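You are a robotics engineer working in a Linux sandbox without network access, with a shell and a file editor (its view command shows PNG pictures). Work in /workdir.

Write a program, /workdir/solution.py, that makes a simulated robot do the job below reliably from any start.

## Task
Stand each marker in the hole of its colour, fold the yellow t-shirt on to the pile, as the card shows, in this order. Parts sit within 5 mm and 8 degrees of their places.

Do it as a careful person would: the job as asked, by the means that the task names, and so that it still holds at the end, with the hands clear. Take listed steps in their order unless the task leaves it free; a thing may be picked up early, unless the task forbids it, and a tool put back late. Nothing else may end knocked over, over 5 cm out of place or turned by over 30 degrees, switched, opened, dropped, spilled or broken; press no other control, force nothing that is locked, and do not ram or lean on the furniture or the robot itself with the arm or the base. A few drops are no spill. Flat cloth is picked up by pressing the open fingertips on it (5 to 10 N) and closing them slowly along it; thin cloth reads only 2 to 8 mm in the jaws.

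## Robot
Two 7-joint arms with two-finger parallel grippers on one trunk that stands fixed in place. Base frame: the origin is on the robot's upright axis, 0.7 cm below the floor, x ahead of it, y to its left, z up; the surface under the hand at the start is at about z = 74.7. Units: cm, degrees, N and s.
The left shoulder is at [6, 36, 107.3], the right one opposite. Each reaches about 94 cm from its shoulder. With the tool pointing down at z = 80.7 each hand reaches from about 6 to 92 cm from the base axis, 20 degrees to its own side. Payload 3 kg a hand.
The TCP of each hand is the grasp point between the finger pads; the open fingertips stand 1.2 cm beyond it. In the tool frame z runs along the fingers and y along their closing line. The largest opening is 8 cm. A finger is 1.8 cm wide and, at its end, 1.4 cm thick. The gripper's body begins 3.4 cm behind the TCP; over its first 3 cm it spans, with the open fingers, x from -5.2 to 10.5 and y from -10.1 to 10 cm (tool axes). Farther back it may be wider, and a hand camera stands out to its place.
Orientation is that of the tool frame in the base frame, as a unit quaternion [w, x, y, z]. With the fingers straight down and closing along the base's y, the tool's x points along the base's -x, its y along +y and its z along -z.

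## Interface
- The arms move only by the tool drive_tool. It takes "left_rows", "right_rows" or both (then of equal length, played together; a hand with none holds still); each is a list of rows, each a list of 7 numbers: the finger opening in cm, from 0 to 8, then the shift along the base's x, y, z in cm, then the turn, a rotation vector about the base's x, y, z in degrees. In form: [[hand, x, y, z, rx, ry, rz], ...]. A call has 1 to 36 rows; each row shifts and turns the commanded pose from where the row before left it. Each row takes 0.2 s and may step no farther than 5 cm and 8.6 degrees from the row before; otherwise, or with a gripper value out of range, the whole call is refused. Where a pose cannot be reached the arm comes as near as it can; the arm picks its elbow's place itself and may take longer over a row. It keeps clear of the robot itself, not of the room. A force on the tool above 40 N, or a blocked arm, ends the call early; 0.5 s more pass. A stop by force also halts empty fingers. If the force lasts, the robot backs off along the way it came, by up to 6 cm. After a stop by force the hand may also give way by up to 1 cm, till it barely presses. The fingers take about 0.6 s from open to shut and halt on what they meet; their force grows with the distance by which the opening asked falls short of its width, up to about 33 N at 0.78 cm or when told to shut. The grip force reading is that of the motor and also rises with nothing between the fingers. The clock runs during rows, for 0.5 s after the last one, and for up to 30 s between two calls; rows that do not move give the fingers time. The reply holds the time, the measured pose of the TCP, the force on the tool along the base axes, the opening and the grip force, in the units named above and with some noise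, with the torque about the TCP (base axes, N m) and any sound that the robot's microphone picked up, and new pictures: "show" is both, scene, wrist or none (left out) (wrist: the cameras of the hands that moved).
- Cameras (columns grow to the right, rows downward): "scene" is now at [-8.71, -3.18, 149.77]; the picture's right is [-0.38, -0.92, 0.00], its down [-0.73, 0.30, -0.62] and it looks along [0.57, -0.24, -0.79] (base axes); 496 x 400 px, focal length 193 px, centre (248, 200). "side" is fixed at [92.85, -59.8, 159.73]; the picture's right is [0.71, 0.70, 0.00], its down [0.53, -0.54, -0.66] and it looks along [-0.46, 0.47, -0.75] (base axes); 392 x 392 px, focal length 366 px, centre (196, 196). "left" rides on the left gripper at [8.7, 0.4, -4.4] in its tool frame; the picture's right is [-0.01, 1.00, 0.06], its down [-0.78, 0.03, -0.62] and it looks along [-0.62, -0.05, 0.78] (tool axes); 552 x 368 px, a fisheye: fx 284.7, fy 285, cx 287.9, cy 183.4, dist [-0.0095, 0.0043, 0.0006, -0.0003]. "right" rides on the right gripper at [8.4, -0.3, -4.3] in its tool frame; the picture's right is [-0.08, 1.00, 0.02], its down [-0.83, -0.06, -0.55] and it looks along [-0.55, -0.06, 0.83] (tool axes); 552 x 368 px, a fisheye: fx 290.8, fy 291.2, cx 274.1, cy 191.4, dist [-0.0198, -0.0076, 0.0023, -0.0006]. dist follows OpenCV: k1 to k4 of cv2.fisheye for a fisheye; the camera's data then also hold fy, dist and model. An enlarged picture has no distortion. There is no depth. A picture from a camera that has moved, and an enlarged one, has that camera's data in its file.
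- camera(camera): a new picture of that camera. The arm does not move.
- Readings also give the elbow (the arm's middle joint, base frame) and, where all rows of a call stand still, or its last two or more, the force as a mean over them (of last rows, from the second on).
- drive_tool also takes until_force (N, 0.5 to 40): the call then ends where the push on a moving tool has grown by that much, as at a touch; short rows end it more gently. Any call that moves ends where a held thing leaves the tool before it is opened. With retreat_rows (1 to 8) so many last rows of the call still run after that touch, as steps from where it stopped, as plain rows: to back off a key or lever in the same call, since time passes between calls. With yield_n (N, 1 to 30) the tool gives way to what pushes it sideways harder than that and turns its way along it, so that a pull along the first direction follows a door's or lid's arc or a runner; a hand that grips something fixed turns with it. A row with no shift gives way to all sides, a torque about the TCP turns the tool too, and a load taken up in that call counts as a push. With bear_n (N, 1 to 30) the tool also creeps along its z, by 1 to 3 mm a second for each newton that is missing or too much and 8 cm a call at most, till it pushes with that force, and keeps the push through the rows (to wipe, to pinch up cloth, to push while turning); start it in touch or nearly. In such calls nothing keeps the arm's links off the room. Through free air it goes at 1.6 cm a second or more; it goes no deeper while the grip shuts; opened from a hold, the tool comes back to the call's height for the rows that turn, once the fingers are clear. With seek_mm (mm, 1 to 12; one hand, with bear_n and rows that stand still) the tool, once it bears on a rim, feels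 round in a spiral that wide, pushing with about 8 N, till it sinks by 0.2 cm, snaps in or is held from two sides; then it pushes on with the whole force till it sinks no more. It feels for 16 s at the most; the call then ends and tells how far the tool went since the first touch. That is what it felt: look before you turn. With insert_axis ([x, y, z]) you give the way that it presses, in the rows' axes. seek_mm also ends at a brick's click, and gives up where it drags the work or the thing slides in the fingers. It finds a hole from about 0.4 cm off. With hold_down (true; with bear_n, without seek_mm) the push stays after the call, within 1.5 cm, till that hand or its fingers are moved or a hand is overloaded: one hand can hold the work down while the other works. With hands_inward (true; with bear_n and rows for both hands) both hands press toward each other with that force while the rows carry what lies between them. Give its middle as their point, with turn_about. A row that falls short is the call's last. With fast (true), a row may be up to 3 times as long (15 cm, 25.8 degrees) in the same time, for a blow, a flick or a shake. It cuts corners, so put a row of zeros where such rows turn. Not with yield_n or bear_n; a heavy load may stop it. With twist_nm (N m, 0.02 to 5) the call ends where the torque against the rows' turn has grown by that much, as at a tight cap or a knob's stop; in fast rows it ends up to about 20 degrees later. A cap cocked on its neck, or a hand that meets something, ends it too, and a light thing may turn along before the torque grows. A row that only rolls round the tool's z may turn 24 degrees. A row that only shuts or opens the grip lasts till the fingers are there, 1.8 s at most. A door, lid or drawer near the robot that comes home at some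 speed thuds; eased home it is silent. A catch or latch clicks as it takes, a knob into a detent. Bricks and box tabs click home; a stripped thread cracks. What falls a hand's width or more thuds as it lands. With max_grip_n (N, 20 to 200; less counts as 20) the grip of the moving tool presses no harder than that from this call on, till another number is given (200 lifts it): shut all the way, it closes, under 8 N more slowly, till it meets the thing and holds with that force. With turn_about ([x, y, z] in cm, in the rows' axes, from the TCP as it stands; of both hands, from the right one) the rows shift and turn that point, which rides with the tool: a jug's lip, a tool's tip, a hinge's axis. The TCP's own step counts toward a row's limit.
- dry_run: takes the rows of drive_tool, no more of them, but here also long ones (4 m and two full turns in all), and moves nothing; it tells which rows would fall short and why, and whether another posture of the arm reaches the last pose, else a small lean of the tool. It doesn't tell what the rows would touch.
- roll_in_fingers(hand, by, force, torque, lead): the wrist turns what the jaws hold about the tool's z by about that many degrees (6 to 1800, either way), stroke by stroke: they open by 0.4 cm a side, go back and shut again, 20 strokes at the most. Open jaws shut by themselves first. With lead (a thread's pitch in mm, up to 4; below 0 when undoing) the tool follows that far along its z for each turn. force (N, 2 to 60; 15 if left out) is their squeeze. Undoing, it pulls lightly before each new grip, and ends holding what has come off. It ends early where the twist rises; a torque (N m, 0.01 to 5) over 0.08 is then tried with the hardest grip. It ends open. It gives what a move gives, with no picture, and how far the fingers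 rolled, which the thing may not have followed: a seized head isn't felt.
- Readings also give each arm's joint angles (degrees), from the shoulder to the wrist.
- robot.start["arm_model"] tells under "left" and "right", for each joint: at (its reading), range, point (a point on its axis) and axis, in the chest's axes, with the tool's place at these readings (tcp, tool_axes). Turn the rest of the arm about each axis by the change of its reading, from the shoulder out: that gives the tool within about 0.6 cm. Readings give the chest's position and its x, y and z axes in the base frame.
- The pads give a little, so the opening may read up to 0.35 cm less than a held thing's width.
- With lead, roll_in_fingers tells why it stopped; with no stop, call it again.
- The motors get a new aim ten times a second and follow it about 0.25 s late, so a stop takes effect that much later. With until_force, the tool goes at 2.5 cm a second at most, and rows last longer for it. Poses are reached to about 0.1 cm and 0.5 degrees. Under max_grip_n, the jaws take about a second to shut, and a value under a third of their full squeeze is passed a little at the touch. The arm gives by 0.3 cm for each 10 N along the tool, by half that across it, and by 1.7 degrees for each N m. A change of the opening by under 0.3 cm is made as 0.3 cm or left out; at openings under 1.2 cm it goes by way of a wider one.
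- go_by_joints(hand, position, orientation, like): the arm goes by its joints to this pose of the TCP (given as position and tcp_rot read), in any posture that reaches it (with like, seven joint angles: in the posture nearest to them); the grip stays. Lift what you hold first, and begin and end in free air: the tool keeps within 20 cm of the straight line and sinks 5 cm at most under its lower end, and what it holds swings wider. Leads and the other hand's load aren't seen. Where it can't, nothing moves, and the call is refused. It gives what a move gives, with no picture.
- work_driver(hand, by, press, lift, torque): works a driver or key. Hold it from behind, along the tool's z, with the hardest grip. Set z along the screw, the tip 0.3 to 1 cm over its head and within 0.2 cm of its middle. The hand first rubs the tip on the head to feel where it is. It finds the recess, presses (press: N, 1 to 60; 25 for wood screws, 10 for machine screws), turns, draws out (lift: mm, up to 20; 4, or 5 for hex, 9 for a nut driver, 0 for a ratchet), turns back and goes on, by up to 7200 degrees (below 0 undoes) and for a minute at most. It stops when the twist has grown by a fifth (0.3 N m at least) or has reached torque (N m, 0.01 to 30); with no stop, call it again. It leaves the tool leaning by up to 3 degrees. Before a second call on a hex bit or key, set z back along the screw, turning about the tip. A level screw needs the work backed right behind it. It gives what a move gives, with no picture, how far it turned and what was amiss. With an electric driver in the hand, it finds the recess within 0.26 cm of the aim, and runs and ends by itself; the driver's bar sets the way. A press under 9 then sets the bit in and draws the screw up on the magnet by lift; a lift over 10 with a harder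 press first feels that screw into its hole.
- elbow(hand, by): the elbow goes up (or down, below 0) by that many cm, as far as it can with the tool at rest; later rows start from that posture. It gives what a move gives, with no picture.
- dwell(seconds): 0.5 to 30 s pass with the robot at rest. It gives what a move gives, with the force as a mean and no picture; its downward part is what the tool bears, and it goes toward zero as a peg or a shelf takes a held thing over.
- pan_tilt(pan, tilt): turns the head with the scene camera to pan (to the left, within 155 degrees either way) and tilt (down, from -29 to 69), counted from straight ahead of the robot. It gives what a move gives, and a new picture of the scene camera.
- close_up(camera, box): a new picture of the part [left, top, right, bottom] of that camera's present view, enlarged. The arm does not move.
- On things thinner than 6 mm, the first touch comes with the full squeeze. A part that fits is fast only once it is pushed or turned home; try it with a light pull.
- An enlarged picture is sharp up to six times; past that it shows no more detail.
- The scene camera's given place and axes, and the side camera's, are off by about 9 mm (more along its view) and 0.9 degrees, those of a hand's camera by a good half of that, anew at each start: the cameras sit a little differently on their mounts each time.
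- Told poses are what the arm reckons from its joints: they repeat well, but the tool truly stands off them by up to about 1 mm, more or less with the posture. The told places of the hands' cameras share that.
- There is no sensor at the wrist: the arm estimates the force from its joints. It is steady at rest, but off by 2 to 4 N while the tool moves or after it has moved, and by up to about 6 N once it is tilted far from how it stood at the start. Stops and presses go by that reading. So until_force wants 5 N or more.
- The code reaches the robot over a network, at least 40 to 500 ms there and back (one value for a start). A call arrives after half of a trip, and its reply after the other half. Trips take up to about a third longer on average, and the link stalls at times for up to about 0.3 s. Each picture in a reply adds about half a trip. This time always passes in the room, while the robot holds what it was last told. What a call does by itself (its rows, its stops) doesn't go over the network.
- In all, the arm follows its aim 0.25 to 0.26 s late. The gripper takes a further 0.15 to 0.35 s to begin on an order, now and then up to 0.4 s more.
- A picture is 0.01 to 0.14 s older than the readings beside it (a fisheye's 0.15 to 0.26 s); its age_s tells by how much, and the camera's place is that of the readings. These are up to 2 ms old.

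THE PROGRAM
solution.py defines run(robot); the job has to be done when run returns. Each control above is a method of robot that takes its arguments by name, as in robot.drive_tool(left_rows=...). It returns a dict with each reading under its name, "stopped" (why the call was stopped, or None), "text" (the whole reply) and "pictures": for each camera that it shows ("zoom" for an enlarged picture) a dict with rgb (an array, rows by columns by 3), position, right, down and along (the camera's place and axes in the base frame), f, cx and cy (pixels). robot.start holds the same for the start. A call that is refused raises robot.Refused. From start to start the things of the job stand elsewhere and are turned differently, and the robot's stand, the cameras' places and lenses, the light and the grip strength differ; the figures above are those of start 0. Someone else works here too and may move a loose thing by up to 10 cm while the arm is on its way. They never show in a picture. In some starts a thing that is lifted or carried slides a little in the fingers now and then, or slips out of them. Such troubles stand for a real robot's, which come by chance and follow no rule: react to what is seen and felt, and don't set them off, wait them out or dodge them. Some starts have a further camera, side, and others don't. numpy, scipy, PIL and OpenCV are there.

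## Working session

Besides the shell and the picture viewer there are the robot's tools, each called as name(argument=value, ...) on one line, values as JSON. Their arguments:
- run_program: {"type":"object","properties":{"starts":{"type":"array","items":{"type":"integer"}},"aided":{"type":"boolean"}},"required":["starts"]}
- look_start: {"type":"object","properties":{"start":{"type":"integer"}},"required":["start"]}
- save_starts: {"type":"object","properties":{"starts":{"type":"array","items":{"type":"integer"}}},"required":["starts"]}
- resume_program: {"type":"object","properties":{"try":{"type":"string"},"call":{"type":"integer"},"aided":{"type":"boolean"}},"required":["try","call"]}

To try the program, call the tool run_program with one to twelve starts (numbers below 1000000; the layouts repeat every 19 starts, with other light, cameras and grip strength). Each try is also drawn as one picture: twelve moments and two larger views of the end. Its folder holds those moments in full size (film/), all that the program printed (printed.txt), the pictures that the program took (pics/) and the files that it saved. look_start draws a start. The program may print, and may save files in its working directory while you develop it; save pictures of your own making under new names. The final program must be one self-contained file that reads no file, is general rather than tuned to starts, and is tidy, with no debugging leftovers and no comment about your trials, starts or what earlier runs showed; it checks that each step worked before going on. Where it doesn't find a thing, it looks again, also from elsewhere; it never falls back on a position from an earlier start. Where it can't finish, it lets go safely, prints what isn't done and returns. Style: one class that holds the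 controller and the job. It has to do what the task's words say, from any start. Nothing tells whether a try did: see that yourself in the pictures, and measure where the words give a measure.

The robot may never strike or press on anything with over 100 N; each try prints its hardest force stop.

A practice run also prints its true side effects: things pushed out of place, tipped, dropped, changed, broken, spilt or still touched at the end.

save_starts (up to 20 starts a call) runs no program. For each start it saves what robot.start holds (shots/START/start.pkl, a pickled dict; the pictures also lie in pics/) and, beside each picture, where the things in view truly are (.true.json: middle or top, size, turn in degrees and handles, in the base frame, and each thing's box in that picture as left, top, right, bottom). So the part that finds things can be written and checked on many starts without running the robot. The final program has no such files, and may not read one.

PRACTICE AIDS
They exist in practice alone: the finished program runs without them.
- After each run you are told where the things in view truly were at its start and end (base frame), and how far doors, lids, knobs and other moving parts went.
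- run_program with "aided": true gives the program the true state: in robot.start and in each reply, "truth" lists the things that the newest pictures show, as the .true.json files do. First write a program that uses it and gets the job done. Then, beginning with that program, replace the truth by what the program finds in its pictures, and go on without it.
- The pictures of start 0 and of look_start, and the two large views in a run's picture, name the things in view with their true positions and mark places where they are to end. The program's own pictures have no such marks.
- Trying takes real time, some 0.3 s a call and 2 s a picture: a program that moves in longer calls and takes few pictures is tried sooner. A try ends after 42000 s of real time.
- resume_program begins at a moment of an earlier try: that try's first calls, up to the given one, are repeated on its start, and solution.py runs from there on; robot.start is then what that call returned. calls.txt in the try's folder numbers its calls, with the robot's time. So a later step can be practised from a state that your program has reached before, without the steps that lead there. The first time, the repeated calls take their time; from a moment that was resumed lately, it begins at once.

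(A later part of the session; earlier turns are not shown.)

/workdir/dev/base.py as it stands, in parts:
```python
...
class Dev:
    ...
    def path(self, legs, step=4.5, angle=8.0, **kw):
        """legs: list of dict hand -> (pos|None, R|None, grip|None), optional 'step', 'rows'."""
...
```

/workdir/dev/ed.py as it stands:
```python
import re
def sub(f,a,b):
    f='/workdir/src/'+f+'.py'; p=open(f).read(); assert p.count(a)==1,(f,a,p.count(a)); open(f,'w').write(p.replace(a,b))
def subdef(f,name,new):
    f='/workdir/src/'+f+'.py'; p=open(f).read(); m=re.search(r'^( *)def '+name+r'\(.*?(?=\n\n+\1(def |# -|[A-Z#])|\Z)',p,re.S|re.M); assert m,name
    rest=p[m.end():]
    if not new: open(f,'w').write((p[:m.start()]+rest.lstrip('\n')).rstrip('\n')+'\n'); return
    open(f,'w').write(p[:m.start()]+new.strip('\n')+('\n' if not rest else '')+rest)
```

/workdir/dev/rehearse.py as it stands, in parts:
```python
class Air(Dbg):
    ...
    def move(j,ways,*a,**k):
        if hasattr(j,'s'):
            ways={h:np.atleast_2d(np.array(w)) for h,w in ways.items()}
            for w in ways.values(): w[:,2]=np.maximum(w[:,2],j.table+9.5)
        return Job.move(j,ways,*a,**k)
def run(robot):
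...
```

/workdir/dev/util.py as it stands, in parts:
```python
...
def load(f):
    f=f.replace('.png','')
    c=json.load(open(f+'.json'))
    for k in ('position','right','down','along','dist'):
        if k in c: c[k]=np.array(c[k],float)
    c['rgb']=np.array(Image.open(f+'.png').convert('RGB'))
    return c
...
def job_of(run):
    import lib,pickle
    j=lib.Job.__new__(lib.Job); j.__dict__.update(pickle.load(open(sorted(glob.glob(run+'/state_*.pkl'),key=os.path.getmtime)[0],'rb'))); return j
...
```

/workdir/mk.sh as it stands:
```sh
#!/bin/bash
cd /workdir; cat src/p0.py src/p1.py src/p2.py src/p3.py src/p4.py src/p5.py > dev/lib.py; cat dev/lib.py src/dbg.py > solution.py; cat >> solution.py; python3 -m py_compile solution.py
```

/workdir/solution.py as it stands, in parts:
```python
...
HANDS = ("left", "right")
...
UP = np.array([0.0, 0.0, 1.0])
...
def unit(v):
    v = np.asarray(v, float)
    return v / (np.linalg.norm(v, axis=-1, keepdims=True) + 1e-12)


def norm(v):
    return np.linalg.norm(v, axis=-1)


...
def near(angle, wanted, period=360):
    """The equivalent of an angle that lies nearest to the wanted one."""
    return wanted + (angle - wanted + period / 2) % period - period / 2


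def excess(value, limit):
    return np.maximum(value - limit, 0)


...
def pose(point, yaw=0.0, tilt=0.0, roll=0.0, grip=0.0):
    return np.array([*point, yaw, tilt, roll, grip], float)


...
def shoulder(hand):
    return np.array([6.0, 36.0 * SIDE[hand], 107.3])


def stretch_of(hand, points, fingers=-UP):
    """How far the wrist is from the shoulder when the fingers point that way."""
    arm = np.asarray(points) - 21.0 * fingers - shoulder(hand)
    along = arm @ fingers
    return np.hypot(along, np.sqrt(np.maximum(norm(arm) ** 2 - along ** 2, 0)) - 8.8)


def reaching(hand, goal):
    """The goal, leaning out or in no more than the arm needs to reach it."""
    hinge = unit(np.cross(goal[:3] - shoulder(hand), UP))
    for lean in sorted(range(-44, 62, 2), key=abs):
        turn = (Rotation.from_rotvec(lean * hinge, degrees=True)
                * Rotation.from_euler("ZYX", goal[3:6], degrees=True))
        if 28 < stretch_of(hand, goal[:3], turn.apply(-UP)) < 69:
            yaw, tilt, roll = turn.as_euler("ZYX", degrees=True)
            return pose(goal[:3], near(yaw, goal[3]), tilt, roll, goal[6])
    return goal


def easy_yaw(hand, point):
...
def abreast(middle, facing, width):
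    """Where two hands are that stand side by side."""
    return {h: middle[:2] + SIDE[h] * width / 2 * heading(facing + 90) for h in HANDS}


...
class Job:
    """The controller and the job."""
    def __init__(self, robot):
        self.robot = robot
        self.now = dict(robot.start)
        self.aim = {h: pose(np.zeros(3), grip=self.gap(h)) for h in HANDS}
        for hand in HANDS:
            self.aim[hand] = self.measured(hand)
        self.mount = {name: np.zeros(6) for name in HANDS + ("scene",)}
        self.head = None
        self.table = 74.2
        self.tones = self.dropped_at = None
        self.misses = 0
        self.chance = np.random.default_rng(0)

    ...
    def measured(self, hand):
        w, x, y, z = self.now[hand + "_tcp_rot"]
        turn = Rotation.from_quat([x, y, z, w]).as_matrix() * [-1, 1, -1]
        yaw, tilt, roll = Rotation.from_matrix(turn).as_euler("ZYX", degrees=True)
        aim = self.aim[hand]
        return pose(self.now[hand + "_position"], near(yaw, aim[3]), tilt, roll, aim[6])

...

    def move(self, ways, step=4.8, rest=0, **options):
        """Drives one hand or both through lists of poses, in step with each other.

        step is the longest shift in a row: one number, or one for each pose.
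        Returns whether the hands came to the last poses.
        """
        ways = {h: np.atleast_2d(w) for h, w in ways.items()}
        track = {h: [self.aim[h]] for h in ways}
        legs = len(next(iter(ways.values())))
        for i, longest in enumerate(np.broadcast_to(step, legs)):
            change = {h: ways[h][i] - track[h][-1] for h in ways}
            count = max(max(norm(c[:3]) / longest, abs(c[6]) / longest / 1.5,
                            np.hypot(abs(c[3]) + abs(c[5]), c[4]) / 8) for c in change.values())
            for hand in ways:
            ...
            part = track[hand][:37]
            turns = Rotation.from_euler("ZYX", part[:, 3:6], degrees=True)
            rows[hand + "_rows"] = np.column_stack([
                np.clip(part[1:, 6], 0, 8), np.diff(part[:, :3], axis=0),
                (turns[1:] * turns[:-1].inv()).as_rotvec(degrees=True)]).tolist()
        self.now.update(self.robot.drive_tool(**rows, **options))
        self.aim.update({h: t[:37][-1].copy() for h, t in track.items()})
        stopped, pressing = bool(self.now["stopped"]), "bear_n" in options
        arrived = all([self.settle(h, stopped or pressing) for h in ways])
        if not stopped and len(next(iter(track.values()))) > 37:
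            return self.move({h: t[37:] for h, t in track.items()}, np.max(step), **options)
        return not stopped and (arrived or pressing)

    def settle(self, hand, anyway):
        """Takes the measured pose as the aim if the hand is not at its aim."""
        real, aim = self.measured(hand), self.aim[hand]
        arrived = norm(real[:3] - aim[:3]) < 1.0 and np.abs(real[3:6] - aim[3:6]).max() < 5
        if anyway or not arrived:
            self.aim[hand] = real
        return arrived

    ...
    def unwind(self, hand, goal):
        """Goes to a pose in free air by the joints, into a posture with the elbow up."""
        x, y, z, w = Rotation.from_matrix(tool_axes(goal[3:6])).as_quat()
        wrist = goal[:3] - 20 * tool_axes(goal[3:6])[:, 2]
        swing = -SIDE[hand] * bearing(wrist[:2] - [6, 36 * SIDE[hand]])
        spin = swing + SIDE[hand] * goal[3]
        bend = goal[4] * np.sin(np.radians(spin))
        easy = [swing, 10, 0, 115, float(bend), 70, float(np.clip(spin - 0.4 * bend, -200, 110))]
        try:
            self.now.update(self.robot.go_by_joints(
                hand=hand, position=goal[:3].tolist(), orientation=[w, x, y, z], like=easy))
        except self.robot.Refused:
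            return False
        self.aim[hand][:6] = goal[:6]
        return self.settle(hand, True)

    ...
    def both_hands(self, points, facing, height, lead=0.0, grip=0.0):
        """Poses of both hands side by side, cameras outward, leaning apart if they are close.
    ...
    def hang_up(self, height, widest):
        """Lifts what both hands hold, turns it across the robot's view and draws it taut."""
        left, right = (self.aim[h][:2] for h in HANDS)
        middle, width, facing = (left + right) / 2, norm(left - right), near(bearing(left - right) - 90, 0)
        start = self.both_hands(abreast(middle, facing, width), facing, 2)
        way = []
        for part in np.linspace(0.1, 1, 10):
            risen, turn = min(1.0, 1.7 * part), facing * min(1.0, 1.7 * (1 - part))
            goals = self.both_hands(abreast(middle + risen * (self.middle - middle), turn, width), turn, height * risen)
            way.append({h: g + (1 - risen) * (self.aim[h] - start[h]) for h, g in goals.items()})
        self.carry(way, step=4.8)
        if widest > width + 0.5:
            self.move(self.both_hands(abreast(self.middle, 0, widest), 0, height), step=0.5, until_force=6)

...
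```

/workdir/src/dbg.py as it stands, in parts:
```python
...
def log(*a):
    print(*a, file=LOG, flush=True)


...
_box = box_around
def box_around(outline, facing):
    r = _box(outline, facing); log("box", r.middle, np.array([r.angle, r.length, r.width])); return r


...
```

run_program(starts=[0,1,2,5,6,11,12,16], aided=true)

```text
start 0: the program crashed; ended at 104 s after 41 calls; force stops 0; side effects: none; picture: runs/022_start0/film.png
truly, at the start (base frame, cm): fabric marker middle [45.6, -42.6, 76.0], turned 12.0 degrees; fabric marker middle [52.1, -41.7, 76.0], turned 11.0 degrees; fabric marker middle [40.9, -42.6, 76.0], turned -3.0 degrees; yellow t-shirt middle [49.7, -5.0, 77.5], its own corners (two of the hem, then the upper outer ends) [[56.0, -6.2, 75.8], [54.6, 0.5, 74.8], [40.3, 3.1, 75.0], [59.5, -2.9, 74.8]], the middle of its top edge [50.0, -6.4, 74.9], 21% lying open; folding card middle [87.5, -1.7, 87.9], turned -84.0 degrees; marker board middle [50.4, -41.3, 75.0], turned -82.0 degrees; marker stand middle [58.6, -40.1, 77.4], turned -82.0 degrees
truly, at the end (base frame, cm): fabric marker middle [45.6, -42.6, 76.0], turned 12.0 degrees; fabric marker middle [52.1, -41.7, 76.0], turned 11.0 degrees; fabric marker middle [40.9, -42.6, 76.0], turned -3.0 degrees; yellow t-shirt middle [49.7, -5.0, 77.5], its own corners (two of the hem, then the upper outer ends) [[56.0, -6.2, 75.8], [54.6, 0.5, 74.8], [40.3, 3.1, 75.0], [59.5, -2.9, 74.8]], the middle of its top edge [50.0, -6.4, 74.9], 21% lying open
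EXC RuntimeError('the hands could not carry the t-shirt all the way')
Traceback (most recent call last):
  File "solution.py", line 1631, in run
    b=box_around(j.s.outline,j.facing,(.52,.92))
TypeError: box_around() takes 2 positional arguments but 3 were given

start 1: the program crashed; ended at 114 s after 41 calls; force stops 0; side effects: none; picture: runs/022_start1/film.png
truly, at the start (base frame, cm): fabric marker middle [43.0, -49.9, 75.1], turned 23.0 degrees; fabric marker middle [47.5, -49.5, 75.1], turned 10.0 degrees; fabric marker middle [37.3, -51.4, 75.1], turned 26.0 degrees; yellow t-shirt middle [49.2, -9.8, 76.8], its own corners (two of the hem, then the upper outer ends) [[42.9, -15.3, 73.9], [47.8, -16.2, 74.6], [52.6, -17.2, 73.8], [41.6, -9.6, 73.8]], the middle of its top edge [54.4, -10.2, 73.9], 18% lying open; marker board middle [47.2, -50.6, 74.0], turned -84.0 degrees; marker stand middle [56.5, -49.7, 76.6], turned -84.0 degrees; folded t-shirt middle [46.8, 17.9, 77.3]; folded t-shirt middle [46.9, 18.3, 75.3]; shirt board middle [46.5, 18.1, 74.0], turned -61.0 degrees
truly, at the end (base frame, cm): fabric marker middle [43.0, -49.9, 75.1], turned 23.0 degrees; fabric marker middle [47.5, -49.5, 75.1], turned 10.0 degrees; fabric marker middle [37.3, -51.4, 75.1], turned 26.0 degrees; yellow t-shirt middle [49.2, -9.8, 76.8], its own corners (two of the hem, then the upper outer ends) [[42.9, -15.3, 73.9], [47.8, -16.2, 74.6], [52.6, -17.2, 73.8], [41.6, -9.6, 73.8]], the middle of its top edge [54.4, -10.2, 73.9], 18% lying open
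EXC RuntimeError('the hands could not carry the t-shirt all the way')
Traceback (most recent call last):
  File "solution.py", line 1631, in run
    b=box_around(j.s.outline,j.facing,(.52,.92))
TypeError: box_around() takes 2 positional arguments but 3 were given

start 2: the program crashed; ended at 99 s after 43 calls; force stops 0; side effects: none; picture: runs/022_start2/film.png
truly, at the start (base frame, cm): fabric marker middle [45.7, -29.2, 74.9], turned 14.0 degrees; fabric marker middle [52.2, -28.8, 74.9], turned 16.0 degrees; fabric marker middle [41.4, -31.5, 74.9], turned 16.0 degrees; yellow t-shirt middle [44.4, 10.6, 76.8], its own corners (two of the hem, then the upper outer ends) [[36.6, 9.6, 73.7], [43.7, 11.0, 73.7], [49.9, 1.0, 73.7], [38.5, 17.9, 73.7]], the middle of its top edge [52.9, 8.8, 74.1], 20% lying open; marker board middle [50.0, -28.6, 73.9], turned -79.0 degrees; marker stand middle [58.3, -27.0, 76.3], turned -79.0 degrees; folding card middle [87.9, 9.0, 86.9], turned -78.0 degrees
truly, at the end (base frame, cm): fabric marker middle [45.7, -29.2, 74.9], turned 14.0 degrees; fabric marker middle [52.2, -28.8, 74.9], turned 16.0 degrees; fabric marker middle [41.4, -31.5, 74.9], turned 16.0 degrees; yellow t-shirt middle [44.4, 10.6, 76.8], its own corners (two of the hem, then the upper outer ends) [[36.6, 9.6, 73.7], [43.7, 11.0, 73.7], [49.9, 1.0, 73.7], [38.5, 17.9, 73.7]], the middle of its top edge [52.9, 8.8, 74.1], 20% lying open
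Traceback (most recent call last):
  File "solution.py", line 1631, in run
    b=box_around(j.s.outline,j.facing,(.52,.92))
TypeError: box_around() takes 2 positional arguments but 3 were given

start 5: the program crashed; ended at 122 s after 42 calls; force stops 0; side effects: none; picture: runs/022_start5/film.png
truly, at the start (base frame, cm): fabric marker middle [47.0, -20.9, 74.5], turned -138.0 degrees; fabric marker middle [52.1, -19.6, 74.5], turned -166.0 degrees; fabric marker middle [41.2, -21.1, 74.5], turned 24.0 degrees; yellow t-shirt middle [39.0, 18.2, 76.5], its own corners (two of the hem, then the upper outer ends) [[42.5, 23.3, 73.4], [38.1, 17.0, 74.8], [30.2, 23.1, 73.7], [48.8, 11.9, 73.4]], the middle of its top edge [31.4, 20.5, 73.4], 19% lying open; marker board middle [50.5, -19.6, 73.6], turned -86.0 degrees; marker stand middle [59.8, -19.0, 75.8], turned -86.0 degrees; folding card middle [86.7, 20.4, 86.5], turned -83.0 degrees
truly, at the end (base frame, cm): fabric marker middle [47.0, -20.9, 74.5], turned -138.0 degrees; fabric marker middle [52.1, -19.6, 74.5], turned -166.0 degrees; fabric marker middle [41.2, -21.1, 74.5], turned 24.0 degrees; yellow t-shirt middle [39.0, 18.2, 76.5], its own corners (two of the hem, then the upper outer ends) [[42.5, 23.3, 73.4], [38.1, 17.0, 74.8], [30.2, 23.1, 73.7], [48.8, 11.9, 73.4]], the middle of its top edge [31.4, 20.5, 73.4], 19% lying open
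Traceback (most recent call last):
  File "solution.py", line 1631, in run
    b=box_around(j.s.outline,j.facing,(.52,.92))
TypeError: box_around() takes 2 positional arguments but 3 were given

start 6: the program crashed; ended at 105 s after 44 calls; force stops 0; side effects: none; picture: runs/022_start6/film.png
truly, at the start (base frame, cm): fabric marker middle [48.9, -24.6, 75.6], turned 7.0 degrees; fabric marker middle [55.2, -24.5, 75.6], turned -24.0 degrees; fabric marker middle [43.5, -23.0, 75.6], turned -7.0 degrees; yellow t-shirt middle [54.6, 16.4, 77.5], its own corners (two of the hem, then the upper outer ends) [[46.7, 16.6, 74.5], [54.0, 16.9, 74.4], [58.7, 6.2, 74.4], [49.8, 24.5, 74.4]], the middle of its top edge [62.8, 13.5, 74.8], 20% lying open; marker board middle [53.0, -23.7, 74.6], turned -95.0 degrees; marker stand middle [61.8, -24.5, 76.9], turned -95.0 degrees; folding card middle [96.0, 2.5, 87.6], turned -105.0 degrees
truly, at the end (base frame, cm): fabric marker middle [48.9, -24.6, 75.6], turned 7.0 degrees; fabric marker middle [55.2, -24.5, 75.6], turned -24.0 degrees; fabric marker middle [43.5, -23.0, 75.6], turned -7.0 degrees; yellow t-shirt middle [54.6, 16.4, 77.5], its own corners (two of the hem, then the upper outer ends) [[46.7, 16.6, 74.5], [54.0, 16.9, 74.4], [58.7, 6.2, 74.4], [49.8, 24.5, 74.4]], the middle of its top edge [62.8, 13.5, 74.8], 20% lying open
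Traceback (most recent call last):
  File "solution.py", line 1631, in run
    b=box_around(j.s.outline,j.facing,(.52,.92))
TypeError: box_around() takes 2 positional arguments but 3 were given

start 11: the program crashed; ended at 106 s after 41 calls; force stops 0; side effects: none; picture: runs/022_start11/film.png
truly, at the start (base frame, cm): fabric marker middle [37.8, -52.3, 75.8], turned -35.0 degrees; fabric marker middle [44.9, -52.6, 75.8], turned 171.0 degrees; fabric marker middle [33.6, -52.0, 75.8], turned -26.0 degrees; yellow t-shirt middle [45.4, -14.8, 77.6], its own corners (two of the hem, then the upper outer ends) [[41.3, -20.0, 75.6], [39.7, -19.7, 74.7], [47.7, -23.7, 74.6], [37.8, -7.4, 74.6]], the middle of its top edge [51.9, -16.8, 75.0], 19% lying open; marker board middle [43.0, -53.4, 74.8], turned -98.0 degrees; marker stand middle [51.9, -54.5, 77.1], turned -98.0 degrees; folded t-shirt middle [57.1, 19.0, 78.1]; folded t-shirt middle [57.4, 19.2, 76.1]; shirt board middle [56.9, 19.5, 74.8], turned -111.0 degrees
truly, at the end (base frame, cm): fabric marker middle [37.8, -52.3, 75.8], turned -35.0 degrees; fabric marker middle [44.9, -52.6, 75.8], turned 171.0 degrees; fabric marker middle [33.6, -52.0, 75.8], turned -26.0 degrees; yellow t-shirt middle [45.4, -14.8, 77.6], its own corners (two of the hem, then the upper outer ends) [[41.3, -20.0, 75.6], [39.7, -19.7, 74.7], [47.7, -23.7, 74.6], [37.8, -7.4, 74.6]], the middle of its top edge [51.9, -16.8, 75.0], 19% lying open
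EXC RuntimeError('the hands could not carry the t-shirt all the way')
Traceback (most recent call last):
  File "solution.py", line 1631, in run
    b=box_around(j.s.outline,j.facing,(.52,.92))
TypeError: box_around() takes 2 positional arguments but 3 were given

start 12: the program crashed; ended at 115 s after 43 calls; force stops 0; side effects: none; picture: runs/022_start12/film.png
truly, at the start (base frame, cm): fabric marker middle [51.1, -47.6, 75.1], turned -178.0 degrees; fabric marker middle [55.5, -46.5, 75.1], turned -176.0 degrees; fabric marker middle [47.4, -50.3, 75.1], turned 177.0 degrees; yellow t-shirt middle [44.9, -10.2, 77.4], its own corners (two of the hem, then the upper outer ends) [[37.8, -13.0, 74.0], [44.4, -14.9, 74.0], [54.9, -10.4, 74.1], [34.9, -10.0, 73.9]], the middle of its top edge [42.0, -11.2, 74.1], 18% lying open; marker board middle [55.4, -46.9, 74.1], turned -69.0 degrees; marker stand middle [64.2, -43.6, 76.6], turned -69.0 degrees; folded t-shirt middle [58.4, 20.8, 77.4]; folded t-shirt middle [58.6, 21.2, 75.4]; shirt board middle [58.1, 21.1, 74.1], turned -78.0 degrees
truly, at the end (base frame, cm): fabric marker middle [51.1, -47.6, 75.1], turned -178.0 degrees; fabric marker middle [55.5, -46.5, 75.1], turned -176.0 degrees; fabric marker middle [47.4, -50.3, 75.1], turned 177.0 degrees; yellow t-shirt middle [44.9, -10.2, 77.4], its own corners (two of the hem, then the upper outer ends) [[37.8, -13.0, 74.0], [44.4, -14.9, 74.0], [54.9, -10.4, 74.1], [34.9, -10.0, 73.9]], the middle of its top edge [42.0, -11.2, 74.1], 18% lying open
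Traceback (most recent call last):
  File "solution.py", line 1631, in run
    b=box_around(j.s.outline,j.facing,(.52,.92))
TypeError: box_around() takes 2 positional arguments but 3 were given

start 16: the program crashed; ended at 103 s after 44 calls; force stops 0; side effects: none; picture: runs/022_start16/film.png
truly, at the start (base frame, cm): fabric marker middle [50.7, -14.0, 75.5], turned 173.0 degrees; fabric marker middle [54.9, -13.1, 75.5], turned -15.0 degrees; fabric marker middle [45.8, -12.6, 75.5], turned -28.0 degrees; yellow t-shirt middle [45.5, 23.6, 77.2], its own corners (two of the hem, then the upper outer ends) [[56.4, 24.9, 74.4], [49.1, 25.4, 74.3], [46.4, 18.3, 74.3], [42.8, 15.2, 74.3]], the middle of its top edge [37.3, 20.4, 74.3], 23% lying open; marker board middle [54.4, -13.2, 74.5], turned -92.0 degrees; marker stand middle [63.5, -13.5, 76.9], turned -92.0 degrees; folding card middle [92.9, 23.0, 87.5], turned -85.0 degrees
truly, at the end (base frame, cm): fabric marker middle [50.7, -14.0, 75.5], turned 173.0 degrees; fabric marker middle [54.9, -13.1, 75.5], turned -15.0 degrees; fabric marker middle [45.8, -12.6, 75.5], turned -28.0 degrees; yellow t-shirt middle [45.5, 23.6, 77.2], its own corners (two of the hem, then the upper outer ends) [[56.4, 24.9, 74.4], [49.1, 25.4, 74.3], [46.4, 18.3, 74.3], [42.8, 15.2, 74.3]], the middle of its top edge [37.3, 20.4, 74.3], 23% lying open
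Traceback (most recent call last):
  File "solution.py", line 1631, in run
    b=box_around(j.s.outline,j.facing,(.52,.92))
TypeError: box_around() takes 2 positional arguments but 3 were given
```

```bash
cd /workdir && sed -i 's/^def box_around(outline, facing):$/def box_around(*a):/; s/r = _box(outline, facing)/r = _box(*a)/' src/dbg.py; for s in 0 1 2 5 6 11 12 16; do echo == $s; grep -B1 -E "TEXT|Traceback" runs/022_start$s/log.txt | grep -v -E "^--|Traceback" | sed -E 's/ F\[[^]]*\] gap[0-9.]*//g;s/t=.*drive_tool//' | cut -c1-380 | tail -6; done
```

```text
== 0
#39  carry<hang_up<spread_by_hem l[37.32, -4.75, 107.71] q[-58, 18, 117, 126, -24, 61, 75] r[65.33, -2.45, 108.12] q[24, 24, 7, 84, -3, 72, -153] 
   TEXT left hand out of reach, approached as far as the arm can: row 8 (row 8: the arm would meet the other arm; short by 0.6 cm and 0.0 degrees) | left joints allow a turn about the tool's z of: [310.0, -50.0] | right joints allow a turn about the tool's z of: [0.0, -60.0]
== 1
#39  carry<hang_up<spread_by_hem l[38.04, -12.6, 105.92] q[-63, -10, 118, 115, 4, 56, 54] r[66.08, -12.79, 107.17] q[7, 17, 16, 96, -5, 67, -156] 
   TEXT left hand out of reach, approached as far as the arm can: row 8 (row 8: the arm would meet the other arm; short by 1.6 cm and 1.0 degrees) | left joints allow a turn about the tool's z of: [260.0, -100.0] | right joints allow a turn about the tool's z of: [40.0, -50.0]
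== 2
== 5
== 6
#5  survey<run<<module> l[70.85, 53.93, 105.87] q[-9, 59, -15, 26, 4, 122, -18] r[58.3, -24.14, 102.59] q[7, 18, 5, 98, 4, 92, 11] 
   TEXT left hand out of reach, approached as far as the arm can: row 10 (row 10: the arm is stretched; short by 1.8 cm and 1.0 degrees) | left joints allow a turn about the tool's z of: [190.0, -140.0] | right joints allow a turn about the tool's z of: [110.0, -270.0]
== 11
#39  carry<hang_up<spread_by_hem l[35.0, -10.61, 102.73] q[-57, -2, 117, 126, -7, 49, 64] r[63.2, -11.52, 104.71] q[53, 16, -33, 104, 10, 63, -163] 
   TEXT left hand out of reach, approached as far as the arm can: row 7 (row 7: the arm would meet the other arm; short by 2.5 cm and 1.0 degrees) | left joints allow a turn about the tool's z of: [270.0, -100.0] | right joints allow a turn about the tool's z of: [110.0, -50.0]
== 12
== 16
#34  carry<lay_out<<lambda> l[37.23, 32.5, 120.24] q[-7, -45, 9, 139, 7, 86, -9] r[64.51, 28.03, 119.85] q[43, 56, 16, 26, -13, 63, -119] 
   TEXT right hand out of reach, approached as far as the arm can: row 19 (row 19: the arm is stretched; short by 0.8 cm and 5.0 degrees) | left joints allow a turn about the tool's z of: [280.0, -180.0] | right joints allow a turn about the tool's z of: [240.0, -90.0]
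```

```bash
cd /workdir/dev && python3 - <<'E'
from ed import *
subdef('p1','reaching','''
def reaching(hand, goal):
    """The goal, leaning out or in no more than the arm needs to reach it."""
    hinge = unit(np.cross(goal[:3] - shoulder(hand), UP))
    leans = np.arange(-44, 58, 2)
    turns = (Rotation.from_rotvec(np.outer(leans, hinge), degrees=True)
             * Rotation.from_euler("ZYX", goal[3:6], degrees=True))
    stretch = np.array([stretch_of(hand, goal[:3], fingers) for fingers in turns.apply(-UP)])
    cost = np.abs(leans) + 40 * (excess(stretch, 69) + excess(28, stretch))
    yaw, tilt, roll = turns[int(cost.argmin())].as_euler("ZYX", degrees=True)
    return pose(goal[:3], near(yaw, goal[3]), tilt, roll, goal[6])
''')
sub('p2','def move(self, ways, step=4.8, rest=0, **options):','def move(self, ways, step=4.8, rest=0, skips=4, **options):')
sub('p2','''        Returns whether the hands came to the last poses.
''','''        Rows that are out of reach on the way are skipped, a few times at most.
        Returns whether the hands came to the last poses.
''')
sub('p2','''        if not stopped and len(next(iter(track.values()))) > 37:
            return self.move({h: t[37:] for h, t in track.items()}, np.max(step), **options)
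''','''        onward = 37
        if not (arrived or pressing):
            onward = 3 + int(sum(norm((t[:37] - self.measured(h))[:, :6]) for h, t in track.items()).argmin())
            skips -= 1
        if not stopped and skips >= 0 and len(next(iter(track.values()))) > onward:
            return self.move({h: t[onward:] for h, t in track.items()}, np.max(step), 0, skips, **options)
''')
sub('p2','''        arrived = all([self.settle(h, stopped or pressing) for h in ways])
''','''        arrived = all(self.is_at(h, self.aim[h]) for h in ways)
        if stopped or pressing or not arrived:
            self.aim.update({h: self.measured(h) for h in ways})
''')
subdef('p2','settle','''
    def is_at(self, hand, goal):
        off = self.measured(hand) - goal
        return norm(off[:3]) < 1.0 and np.abs(off[3:6]).max() < 5
''')
sub('p2','''        return self.settle(hand, True)''','''        self.aim[hand] = self.measured(hand)
        return self.is_at(hand, goal)''')
sub('p4','''            risen, turn = min(1.0, 1.7 * part), facing * min(1.0, 1.7 * (1 - part))
            goals = self.both_hands(abreast(middle + risen * (self.middle - middle), turn, width), turn, height * risen)
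''','''            risen, turned = min(1.0, 1.5 * part), excess(part, 0.2) / 0.8
            turn = facing * (1 - turned)
            goals = self.both_hands(abreast(middle + turned * (self.middle - middle), turn, width), turn, height * risen)
''')
E
cat > fake.py <<'E'
# runs the rehearsal in solution.py against a perfect robot
import sys; sys.path.insert(0,'/workdir'); import os; os.chdir('/workdir/tmp')
from util import *
import solution as S, pickle
from solution import *
class R:
    class Refused(Exception): pass
    def __init__(s,n): s.start=pickle.load(open(f'/workdir/shots/{n}/start.pkl','rb')); s.now={k:v for k,v in s.start.items() if k!='pictures'}; s.now['stopped']=None; s.now['text']=''
    def drive_tool(s,**k):
        for h in HANDS:
            rows=k.get(h+'_rows'); assert rows is None or 0<len(rows)<=36
            for r in rows or []:
                assert norm(r[1:4])<=5 and norm(r[4:])<=8.6,r
                s.now[h+'_position']=(np.array(s.now[h+'_position'])+r[1:4]).round(2).tolist(); q=s.now[h+'_tcp_rot']
                q=(Rotation.from_rotvec(r[4:],degrees=True)*Rotation.from_quat(q[1:]+q[:1])).as_quat().tolist(); s.now[h+'_tcp_rot']=q[3:]+q[:3]
        return dict(s.now)
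    def go_by_joints(s,hand,position,orientation,like): s.now[hand+'_position']=position; s.now[hand+'_tcp_rot']=orientation; return dict(s.now)
for n in sys.argv[1:]:
    d=job_of(f'/workdir/runs/021_start{n}').__dict__; d.pop('aim')
    S.Job.survey=lambda j:j.__dict__.update(d); S.Job.find_holes=S.Job.look_at_pile=lambda j:0
    S.run(R(n)); print('ok',n)
E
cd ..; ./mk.sh < dev/rehearse.py; python3 dev/fake.py 1 16
```

```text
ok 1
ok 16
```

run_program(starts=[0,1,2,5,12,16], aided=true)

```text
start 0: the program ran to its end; ended at 186 s after 63 calls; force stops 0; side effects: none; picture: runs/023_start0/film.png
truly, at the start (base frame, cm): fabric marker middle [45.6, -42.6, 76.0], turned 12.0 degrees; fabric marker middle [52.1, -41.7, 76.0], turned 11.0 degrees; fabric marker middle [40.9, -42.6, 76.0], turned -3.0 degrees; yellow t-shirt middle [49.7, -5.0, 77.5], its own corners (two of the hem, then the upper outer ends) [[56.0, -6.2, 75.8], [54.6, 0.5, 74.8], [40.3, 3.1, 75.0], [59.5, -2.9, 74.8]], the middle of its top edge [50.0, -6.4, 74.9], 21% lying open; folding card middle [87.5, -1.7, 87.9], turned -84.0 degrees; marker board middle [50.4, -41.3, 75.0], turned -82.0 degrees; marker stand middle [58.6, -40.1, 77.4], turned -82.0 degrees
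truly, at the end (base frame, cm): fabric marker middle [45.6, -42.6, 76.0], turned 12.0 degrees; fabric marker middle [52.1, -41.7, 76.0], turned 11.0 degrees; fabric marker middle [40.9, -42.6, 76.0], turned -3.0 degrees; yellow t-shirt middle [49.7, -5.0, 77.5], its own corners (two of the hem, then the upper outer ends) [[56.0, -6.2, 75.8], [54.6, 0.5, 74.8], [40.3, 3.1, 75.0], [59.5, -2.9, 74.8]], the middle of its top edge [50.0, -6.4, 74.9], 21% lying open

start 1: the program ran to its end; ended at 212 s after 64 calls; force stops 0; side effects: none; picture: runs/023_start1/film.png
truly, at the start (base frame, cm): fabric marker middle [43.0, -49.9, 75.1], turned 23.0 degrees; fabric marker middle [47.5, -49.5, 75.1], turned 10.0 degrees; fabric marker middle [37.3, -51.4, 75.1], turned 26.0 degrees; yellow t-shirt middle [49.2, -9.8, 76.8], its own corners (two of the hem, then the upper outer ends) [[42.9, -15.3, 73.9], [47.8, -16.2, 74.6], [52.6, -17.2, 73.8], [41.6, -9.6, 73.8]], the middle of its top edge [54.4, -10.2, 73.9], 18% lying open; marker board middle [47.2, -50.6, 74.0], turned -84.0 degrees; marker stand middle [56.5, -49.7, 76.6], turned -84.0 degrees; folded t-shirt middle [46.8, 17.9, 77.3]; folded t-shirt middle [46.9, 18.3, 75.3]; shirt board middle [46.5, 18.1, 74.0], turned -61.0 degrees
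truly, at the end (base frame, cm): fabric marker middle [43.0, -49.9, 75.1], turned 23.0 degrees; fabric marker middle [47.5, -49.5, 75.1], turned 10.0 degrees; fabric marker middle [37.3, -51.4, 75.1], turned 26.0 degrees; yellow t-shirt middle [49.2, -9.8, 76.8], its own corners (two of the hem, then the upper outer ends) [[42.9, -15.3, 73.9], [47.8, -16.2, 74.5], [52.6, -17.2, 73.8], [41.6, -9.6, 73.8]], the middle of its top edge [54.4, -10.2, 73.9], 18% lying open
EXC RuntimeError('the hands could not carry the t-shirt all the way')

start 2: the program ran to its end; ended at 189 s after 76 calls; force stops 0; side effects: none; picture: runs/023_start2/film.png
truly, at the start (base frame, cm): fabric marker middle [45.7, -29.2, 74.9], turned 14.0 degrees; fabric marker middle [52.2, -28.8, 74.9], turned 16.0 degrees; fabric marker middle [41.4, -31.5, 74.9], turned 16.0 degrees; yellow t-shirt middle [44.4, 10.6, 76.8], its own corners (two of the hem, then the upper outer ends) [[36.6, 9.6, 73.7], [43.7, 11.0, 73.7], [49.9, 1.0, 73.7], [38.5, 17.9, 73.7]], the middle of its top edge [52.9, 8.8, 74.1], 20% lying open; marker board middle [50.0, -28.6, 73.9], turned -79.0 degrees; marker stand middle [58.3, -27.0, 76.3], turned -79.0 degrees; folding card middle [87.9, 9.0, 86.9], turned -78.0 degrees
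truly, at the end (base frame, cm): fabric marker middle [45.7, -29.2, 74.9], turned 14.0 degrees; fabric marker middle [52.2, -28.8, 74.9], turned 16.0 degrees; fabric marker middle [41.4, -31.5, 74.9], turned 16.0 degrees; yellow t-shirt middle [44.4, 10.5, 76.8], its own corners (two of the hem, then the upper outer ends) [[36.6, 9.6, 73.7], [43.7, 10.9, 73.7], [49.9, 1.0, 73.7], [38.5, 17.9, 73.7]], the middle of its top edge [52.9, 8.8, 74.1], 20% lying open

start 5: the program ran to its end; ended at 205 s after 66 calls; force stops 0; side effects: none; picture: runs/023_start5/film.png
truly, at the start (base frame, cm): fabric marker middle [47.0, -20.9, 74.5], turned -138.0 degrees; fabric marker middle [52.1, -19.6, 74.5], turned -166.0 degrees; fabric marker middle [41.2, -21.1, 74.5], turned 24.0 degrees; yellow t-shirt middle [39.0, 18.2, 76.5], its own corners (two of the hem, then the upper outer ends) [[42.5, 23.3, 73.4], [38.1, 17.0, 74.8], [30.2, 23.1, 73.7], [48.8, 11.9, 73.4]], the middle of its top edge [31.4, 20.5, 73.4], 19% lying open; marker board middle [50.5, -19.6, 73.6], turned -86.0 degrees; marker stand middle [59.8, -19.0, 75.8], turned -86.0 degrees; folding card middle [86.7, 20.4, 86.5], turned -83.0 degrees
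truly, at the end (base frame, cm): fabric marker middle [47.0, -20.9, 74.5], turned -138.0 degrees; fabric marker middle [52.1, -19.6, 74.5], turned -166.0 degrees; fabric marker middle [41.2, -21.1, 74.5], turned 24.0 degrees; yellow t-shirt middle [40.3, 19.4, 76.4], its own corners (two of the hem, then the upper outer ends) [[42.6, 23.2, 73.4], [37.9, 17.3, 75.3], [30.5, 23.5, 73.7], [48.8, 11.9, 73.4]], the middle of its top edge [31.4, 20.5, 73.4], 21% lying open
EXC RuntimeError('the hands could not carry the t-shirt all the way')

start 12: the program ran to its end; ended at 196 s after 70 calls; force stops 0; side effects: none; picture: runs/023_start12/film.png
truly, at the start (base frame, cm): fabric marker middle [51.1, -47.6, 75.1], turned -178.0 degrees; fabric marker middle [55.5, -46.5, 75.1], turned -176.0 degrees; fabric marker middle [47.4, -50.3, 75.1], turned 177.0 degrees; yellow t-shirt middle [44.9, -10.2, 77.4], its own corners (two of the hem, then the upper outer ends) [[37.8, -13.0, 74.0], [44.4, -14.9, 74.0], [54.9, -10.4, 74.1], [34.9, -10.0, 73.9]], the middle of its top edge [42.0, -11.2, 74.1], 18% lying open; marker board middle [55.4, -46.9, 74.1], turned -69.0 degrees; marker stand middle [64.2, -43.6, 76.6], turned -69.0 degrees; folded t-shirt middle [58.4, 20.8, 77.4]; folded t-shirt middle [58.6, 21.2, 75.4]; shirt board middle [58.1, 21.1, 74.1], turned -78.0 degrees
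truly, at the end (base frame, cm): fabric marker middle [51.1, -47.6, 75.1], turned -178.0 degrees; fabric marker middle [55.5, -46.5, 75.1], turned -176.0 degrees; fabric marker middle [47.4, -50.3, 75.1], turned 177.0 degrees; yellow t-shirt middle [45.3, -10.5, 77.2], its own corners (two of the hem, then the upper outer ends) [[37.9, -13.1, 74.0], [44.4, -14.9, 74.0], [54.9, -10.4, 74.1], [34.9, -10.0, 73.9]], the middle of its top edge [42.1, -11.2, 74.1], 18% lying open

start 16: the program ran to its end; ended at 184 s after 66 calls; force stops 0; side effects: none; picture: runs/023_start16/film.png
truly, at the start (base frame, cm): fabric marker middle [50.7, -14.0, 75.5], turned 173.0 degrees; fabric marker middle [54.9, -13.1, 75.5], turned -15.0 degrees; fabric marker middle [45.8, -12.6, 75.5], turned -28.0 degrees; yellow t-shirt middle [45.5, 23.6, 77.2], its own corners (two of the hem, then the upper outer ends) [[56.4, 24.9, 74.4], [49.1, 25.4, 74.3], [46.4, 18.3, 74.3], [42.8, 15.2, 74.3]], the middle of its top edge [37.3, 20.4, 74.3], 23% lying open; marker board middle [54.4, -13.2, 74.5], turned -92.0 degrees; marker stand middle [63.5, -13.5, 76.9], turned -92.0 degrees; folding card middle [92.9, 23.0, 87.5], turned -85.0 degrees
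truly, at the end (base frame, cm): fabric marker middle [50.7, -14.0, 75.5], turned 173.0 degrees; fabric marker middle [54.9, -13.1, 75.5], turned -15.0 degrees; fabric marker middle [45.8, -12.6, 75.5], turned -28.0 degrees; yellow t-shirt middle [45.5, 23.6, 77.2], its own corners (two of the hem, then the upper outer ends) [[56.4, 24.9, 74.4], [49.1, 25.4, 74.3], [46.4, 18.3, 74.3], [42.9, 15.1, 74.3]], the middle of its top edge [37.0, 20.1, 74.3], 23% lying open
EXC RuntimeError('the hands could not carry the t-shirt all the way')
```

```bash
cd /workdir && cat > tx.sh <<'E'
#!/bin/bash
for d in runs/$1_start*; do echo == $d; grep -B1 -E "TEXT|Traceback" $d/log.txt | grep -v -E "^--|Traceback" | sed -E 's/ F\[[^]]*\]//g;s/t=.*drive_tool//;s/out of reach, approached as far as the arm can: row [0-9]*//;s/ \| (left|right) joints allow.*//' | cut -c1-${3:-260} | tail -${2:-8}; done
E
chmod +x tx.sh; ./tx.sh 023 10
```

```text
== runs/023_start0
== runs/023_start1
#51  carry<fold_side<<lambda> l[64.37, -5.58, 83.18] gap0.0 q[7, 68, 56, 73, -74, 84, -46] r[45.1, -26.87, 83.1] gap0.0 q[9, 12, 9, 143, -27, 46, -24] 
   TEXT right hand  (row 9: the arm would meet the other arm; short by 2.9 cm and 0.0 degrees)
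== runs/023_start12
#50  travel<pinch<fold_side l[73.93, -7.09, 92.31] gap2.71 q[28, 72, 16, 26, -15, 83, -84] r[59.39, -34.24, 90.9] gap2.71 q[-8, 20, 15, 116, -25, 64, -32] 
   TEXT left hand  (row 18: the arm is stretched; short by 4.2 cm and 6.0 degrees)
#51  travel<pinch<fold_side l[73.93, -7.19, 91.97] gap2.71 q[28, 72, 16, 26, -15, 83, -85] r[59.51, -34.22, 89.77] gap2.71 q[-7, 21, 15, 116, -26, 63, -31] 
   TEXT left hand  (row 1: the arm is stretched; short by 3.5 cm and 3.0 degrees)
#52  travel<pinch<fold_side l[73.92, -7.16, 91.66] gap2.71 q[28, 72, 16, 27, -15, 83, -85] r[59.42, -34.22, 88.55] gap2.71 q[-7, 22, 15, 117, -26, 62, -30] 
   TEXT left hand  (row 1: the arm is stretched; short by 4.5 cm and 3.0 degrees)
#53  travel<pinch<fold_side l[73.97, -7.25, 91.27] gap2.71 q[28, 72, 16, 27, -15, 82, -85] r[59.47, -34.3, 87.53] gap2.71 q[-7, 23, 14, 117, -26, 61, -30] 
   TEXT left hand  (row 1: the arm is stretched; short by 4.2 cm and 3.0 degrees)
#54  travel<pinch<fold_side l[73.97, -7.23, 91.03] gap2.71 q[28, 72, 14, 28, -13, 81, -86] r[59.49, -34.31, 86.74] gap2.71 q[-7, 24, 14, 117, -27, 60, -29] 
   TEXT left hand  (row 1: the arm is stretched; short by 4.2 cm and 3.0 degrees)
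== runs/023_start16
#63  carry<lay_on_pile<<lambda> l[46.31, 64.34, 86.01] gap0.0 q[-11, 16, -27, 135, 46, 41, -190] r[41.35, 48.98, 86.88] gap0.0 q[79, 88, -40, 31, -4, 14, 46] 
   TEXT right hand  (row 27: the arm is stretched; short by 2.0 cm and 1.0 degrees)
#64  carry<lay_on_pile<<lambda> l[45.42, 64.88, 85.26] gap0.0 q[-12, 16, -27, 136, 46, 41, -192] r[40.53, 49.25, 86.36] gap0.0 q[78, 91, -41, 26, -3, 17, 46] 
   TEXT right hand  (row 1: the arm is stretched; short by 1.0 cm and 0.0 degrees)
== runs/023_start2
#59  travel<park<let_go r[35.23, -10.85, 98.53] gap7.99 q[-81, 7, 128, 135, 164, -33, -157] 
   TEXT right hand  (row 2: joint 5, 6 at its end (1 is at the shoulder); short by 3.9 cm and 4.0 degrees)
#60  travel<park<let_go r[35.12, -11.24, 98.62] gap7.99 q[-87, 8, 134, 136, 164, -33, -157] 
   TEXT right hand  (row 1: joint 5, 6 at its end (1 is at the shoulder); short by 3.6 cm and 3.0 degrees)
#61  travel<park<let_go r[35.1, -11.69, 98.71] gap7.99 q[-88, 8, 134, 136, 163, -33, -156] 
   TEXT right hand  (row 1: joint 5, 6 at its end (1 is at the shoulder); short by 3.6 cm and 3.0 degrees)
#62  travel<park<let_go r[34.96, -12.09, 98.92] gap7.99 q[-94, 9, 141, 137, 164, -33, -156] 
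   TEXT right hand  (row 1: joint 5, 6 at its end (1 is at the shoulder); short by 3.5 cm and 3.0 degrees)
#63  travel<park<let_go r[34.97, -12.49, 98.99] gap7.99 q[-95, 9, 141, 138, 163, -33, -155] 
   TEXT right hand  (row 1: joint 5, 6 at its end (1 is at the shoulder); short by 3.4 cm and 3.0 degrees)
== runs/023_start5
#61  carry<lay_on_pile<<lambda> l[52.58, 54.35, 104.22] gap0.0 q[43, -18, -65, 133, -6, 52, -103] r[53.38, 42.08, 104.01] gap0.0 q[59, 70, 8, 26, -33, 47, -22] 
   TEXT right hand  (row 14: the arm is stretched; short by 0.7 cm and 1.0 degrees)
#62  carry<lay_on_pile<<lambda> l[52.77, 55.87, 104.26] gap0.0 q[43, -17, -67, 132, -5, 51, -102] r[53.32, 42.18, 104.06] gap0.0 q[59, 70, 7, 26, -31, 46, -23] 
   TEXT right hand  (row 1: the arm is stretched; short by 1.8 cm and 4.0 degrees)
#63  carry<lay_on_pile<<lambda> l[52.95, 56.83, 104.17] gap0.0 q[43, -16, -68, 131, -4, 50, -102] r[53.4, 42.19, 104.14] gap0.0 q[59, 70, 7, 26, -31, 46, -24] 
   TEXT right hand  (row 1: the arm is stretched; short by 1.8 cm and 4.0 degrees)
#64  carry<lay_on_pile<<lambda> l[53.1, 57.41, 104.18] gap0.0 q[43, -15, -69, 131, -3, 50, -102] r[53.5, 42.24, 104.06] gap0.0 q[60, 70, 4, 27, -27, 45, -24] 
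   TEXT right hand  (row 1: the arm is stretched; short by 1.8 cm and 4.0 degrees)
#65  carry<lay_on_pile<<lambda> l[53.09, 57.96, 104.16] gap0.0 q[43, -15, -69, 131, -3, 50, -102] r[53.54, 42.2, 104.05] gap0.0 q[60, 70, 2, 27, -25, 45, -25] 
   TEXT right hand  (row 1: the arm is stretched; short by 1.8 cm and 4.0 degrees)
```

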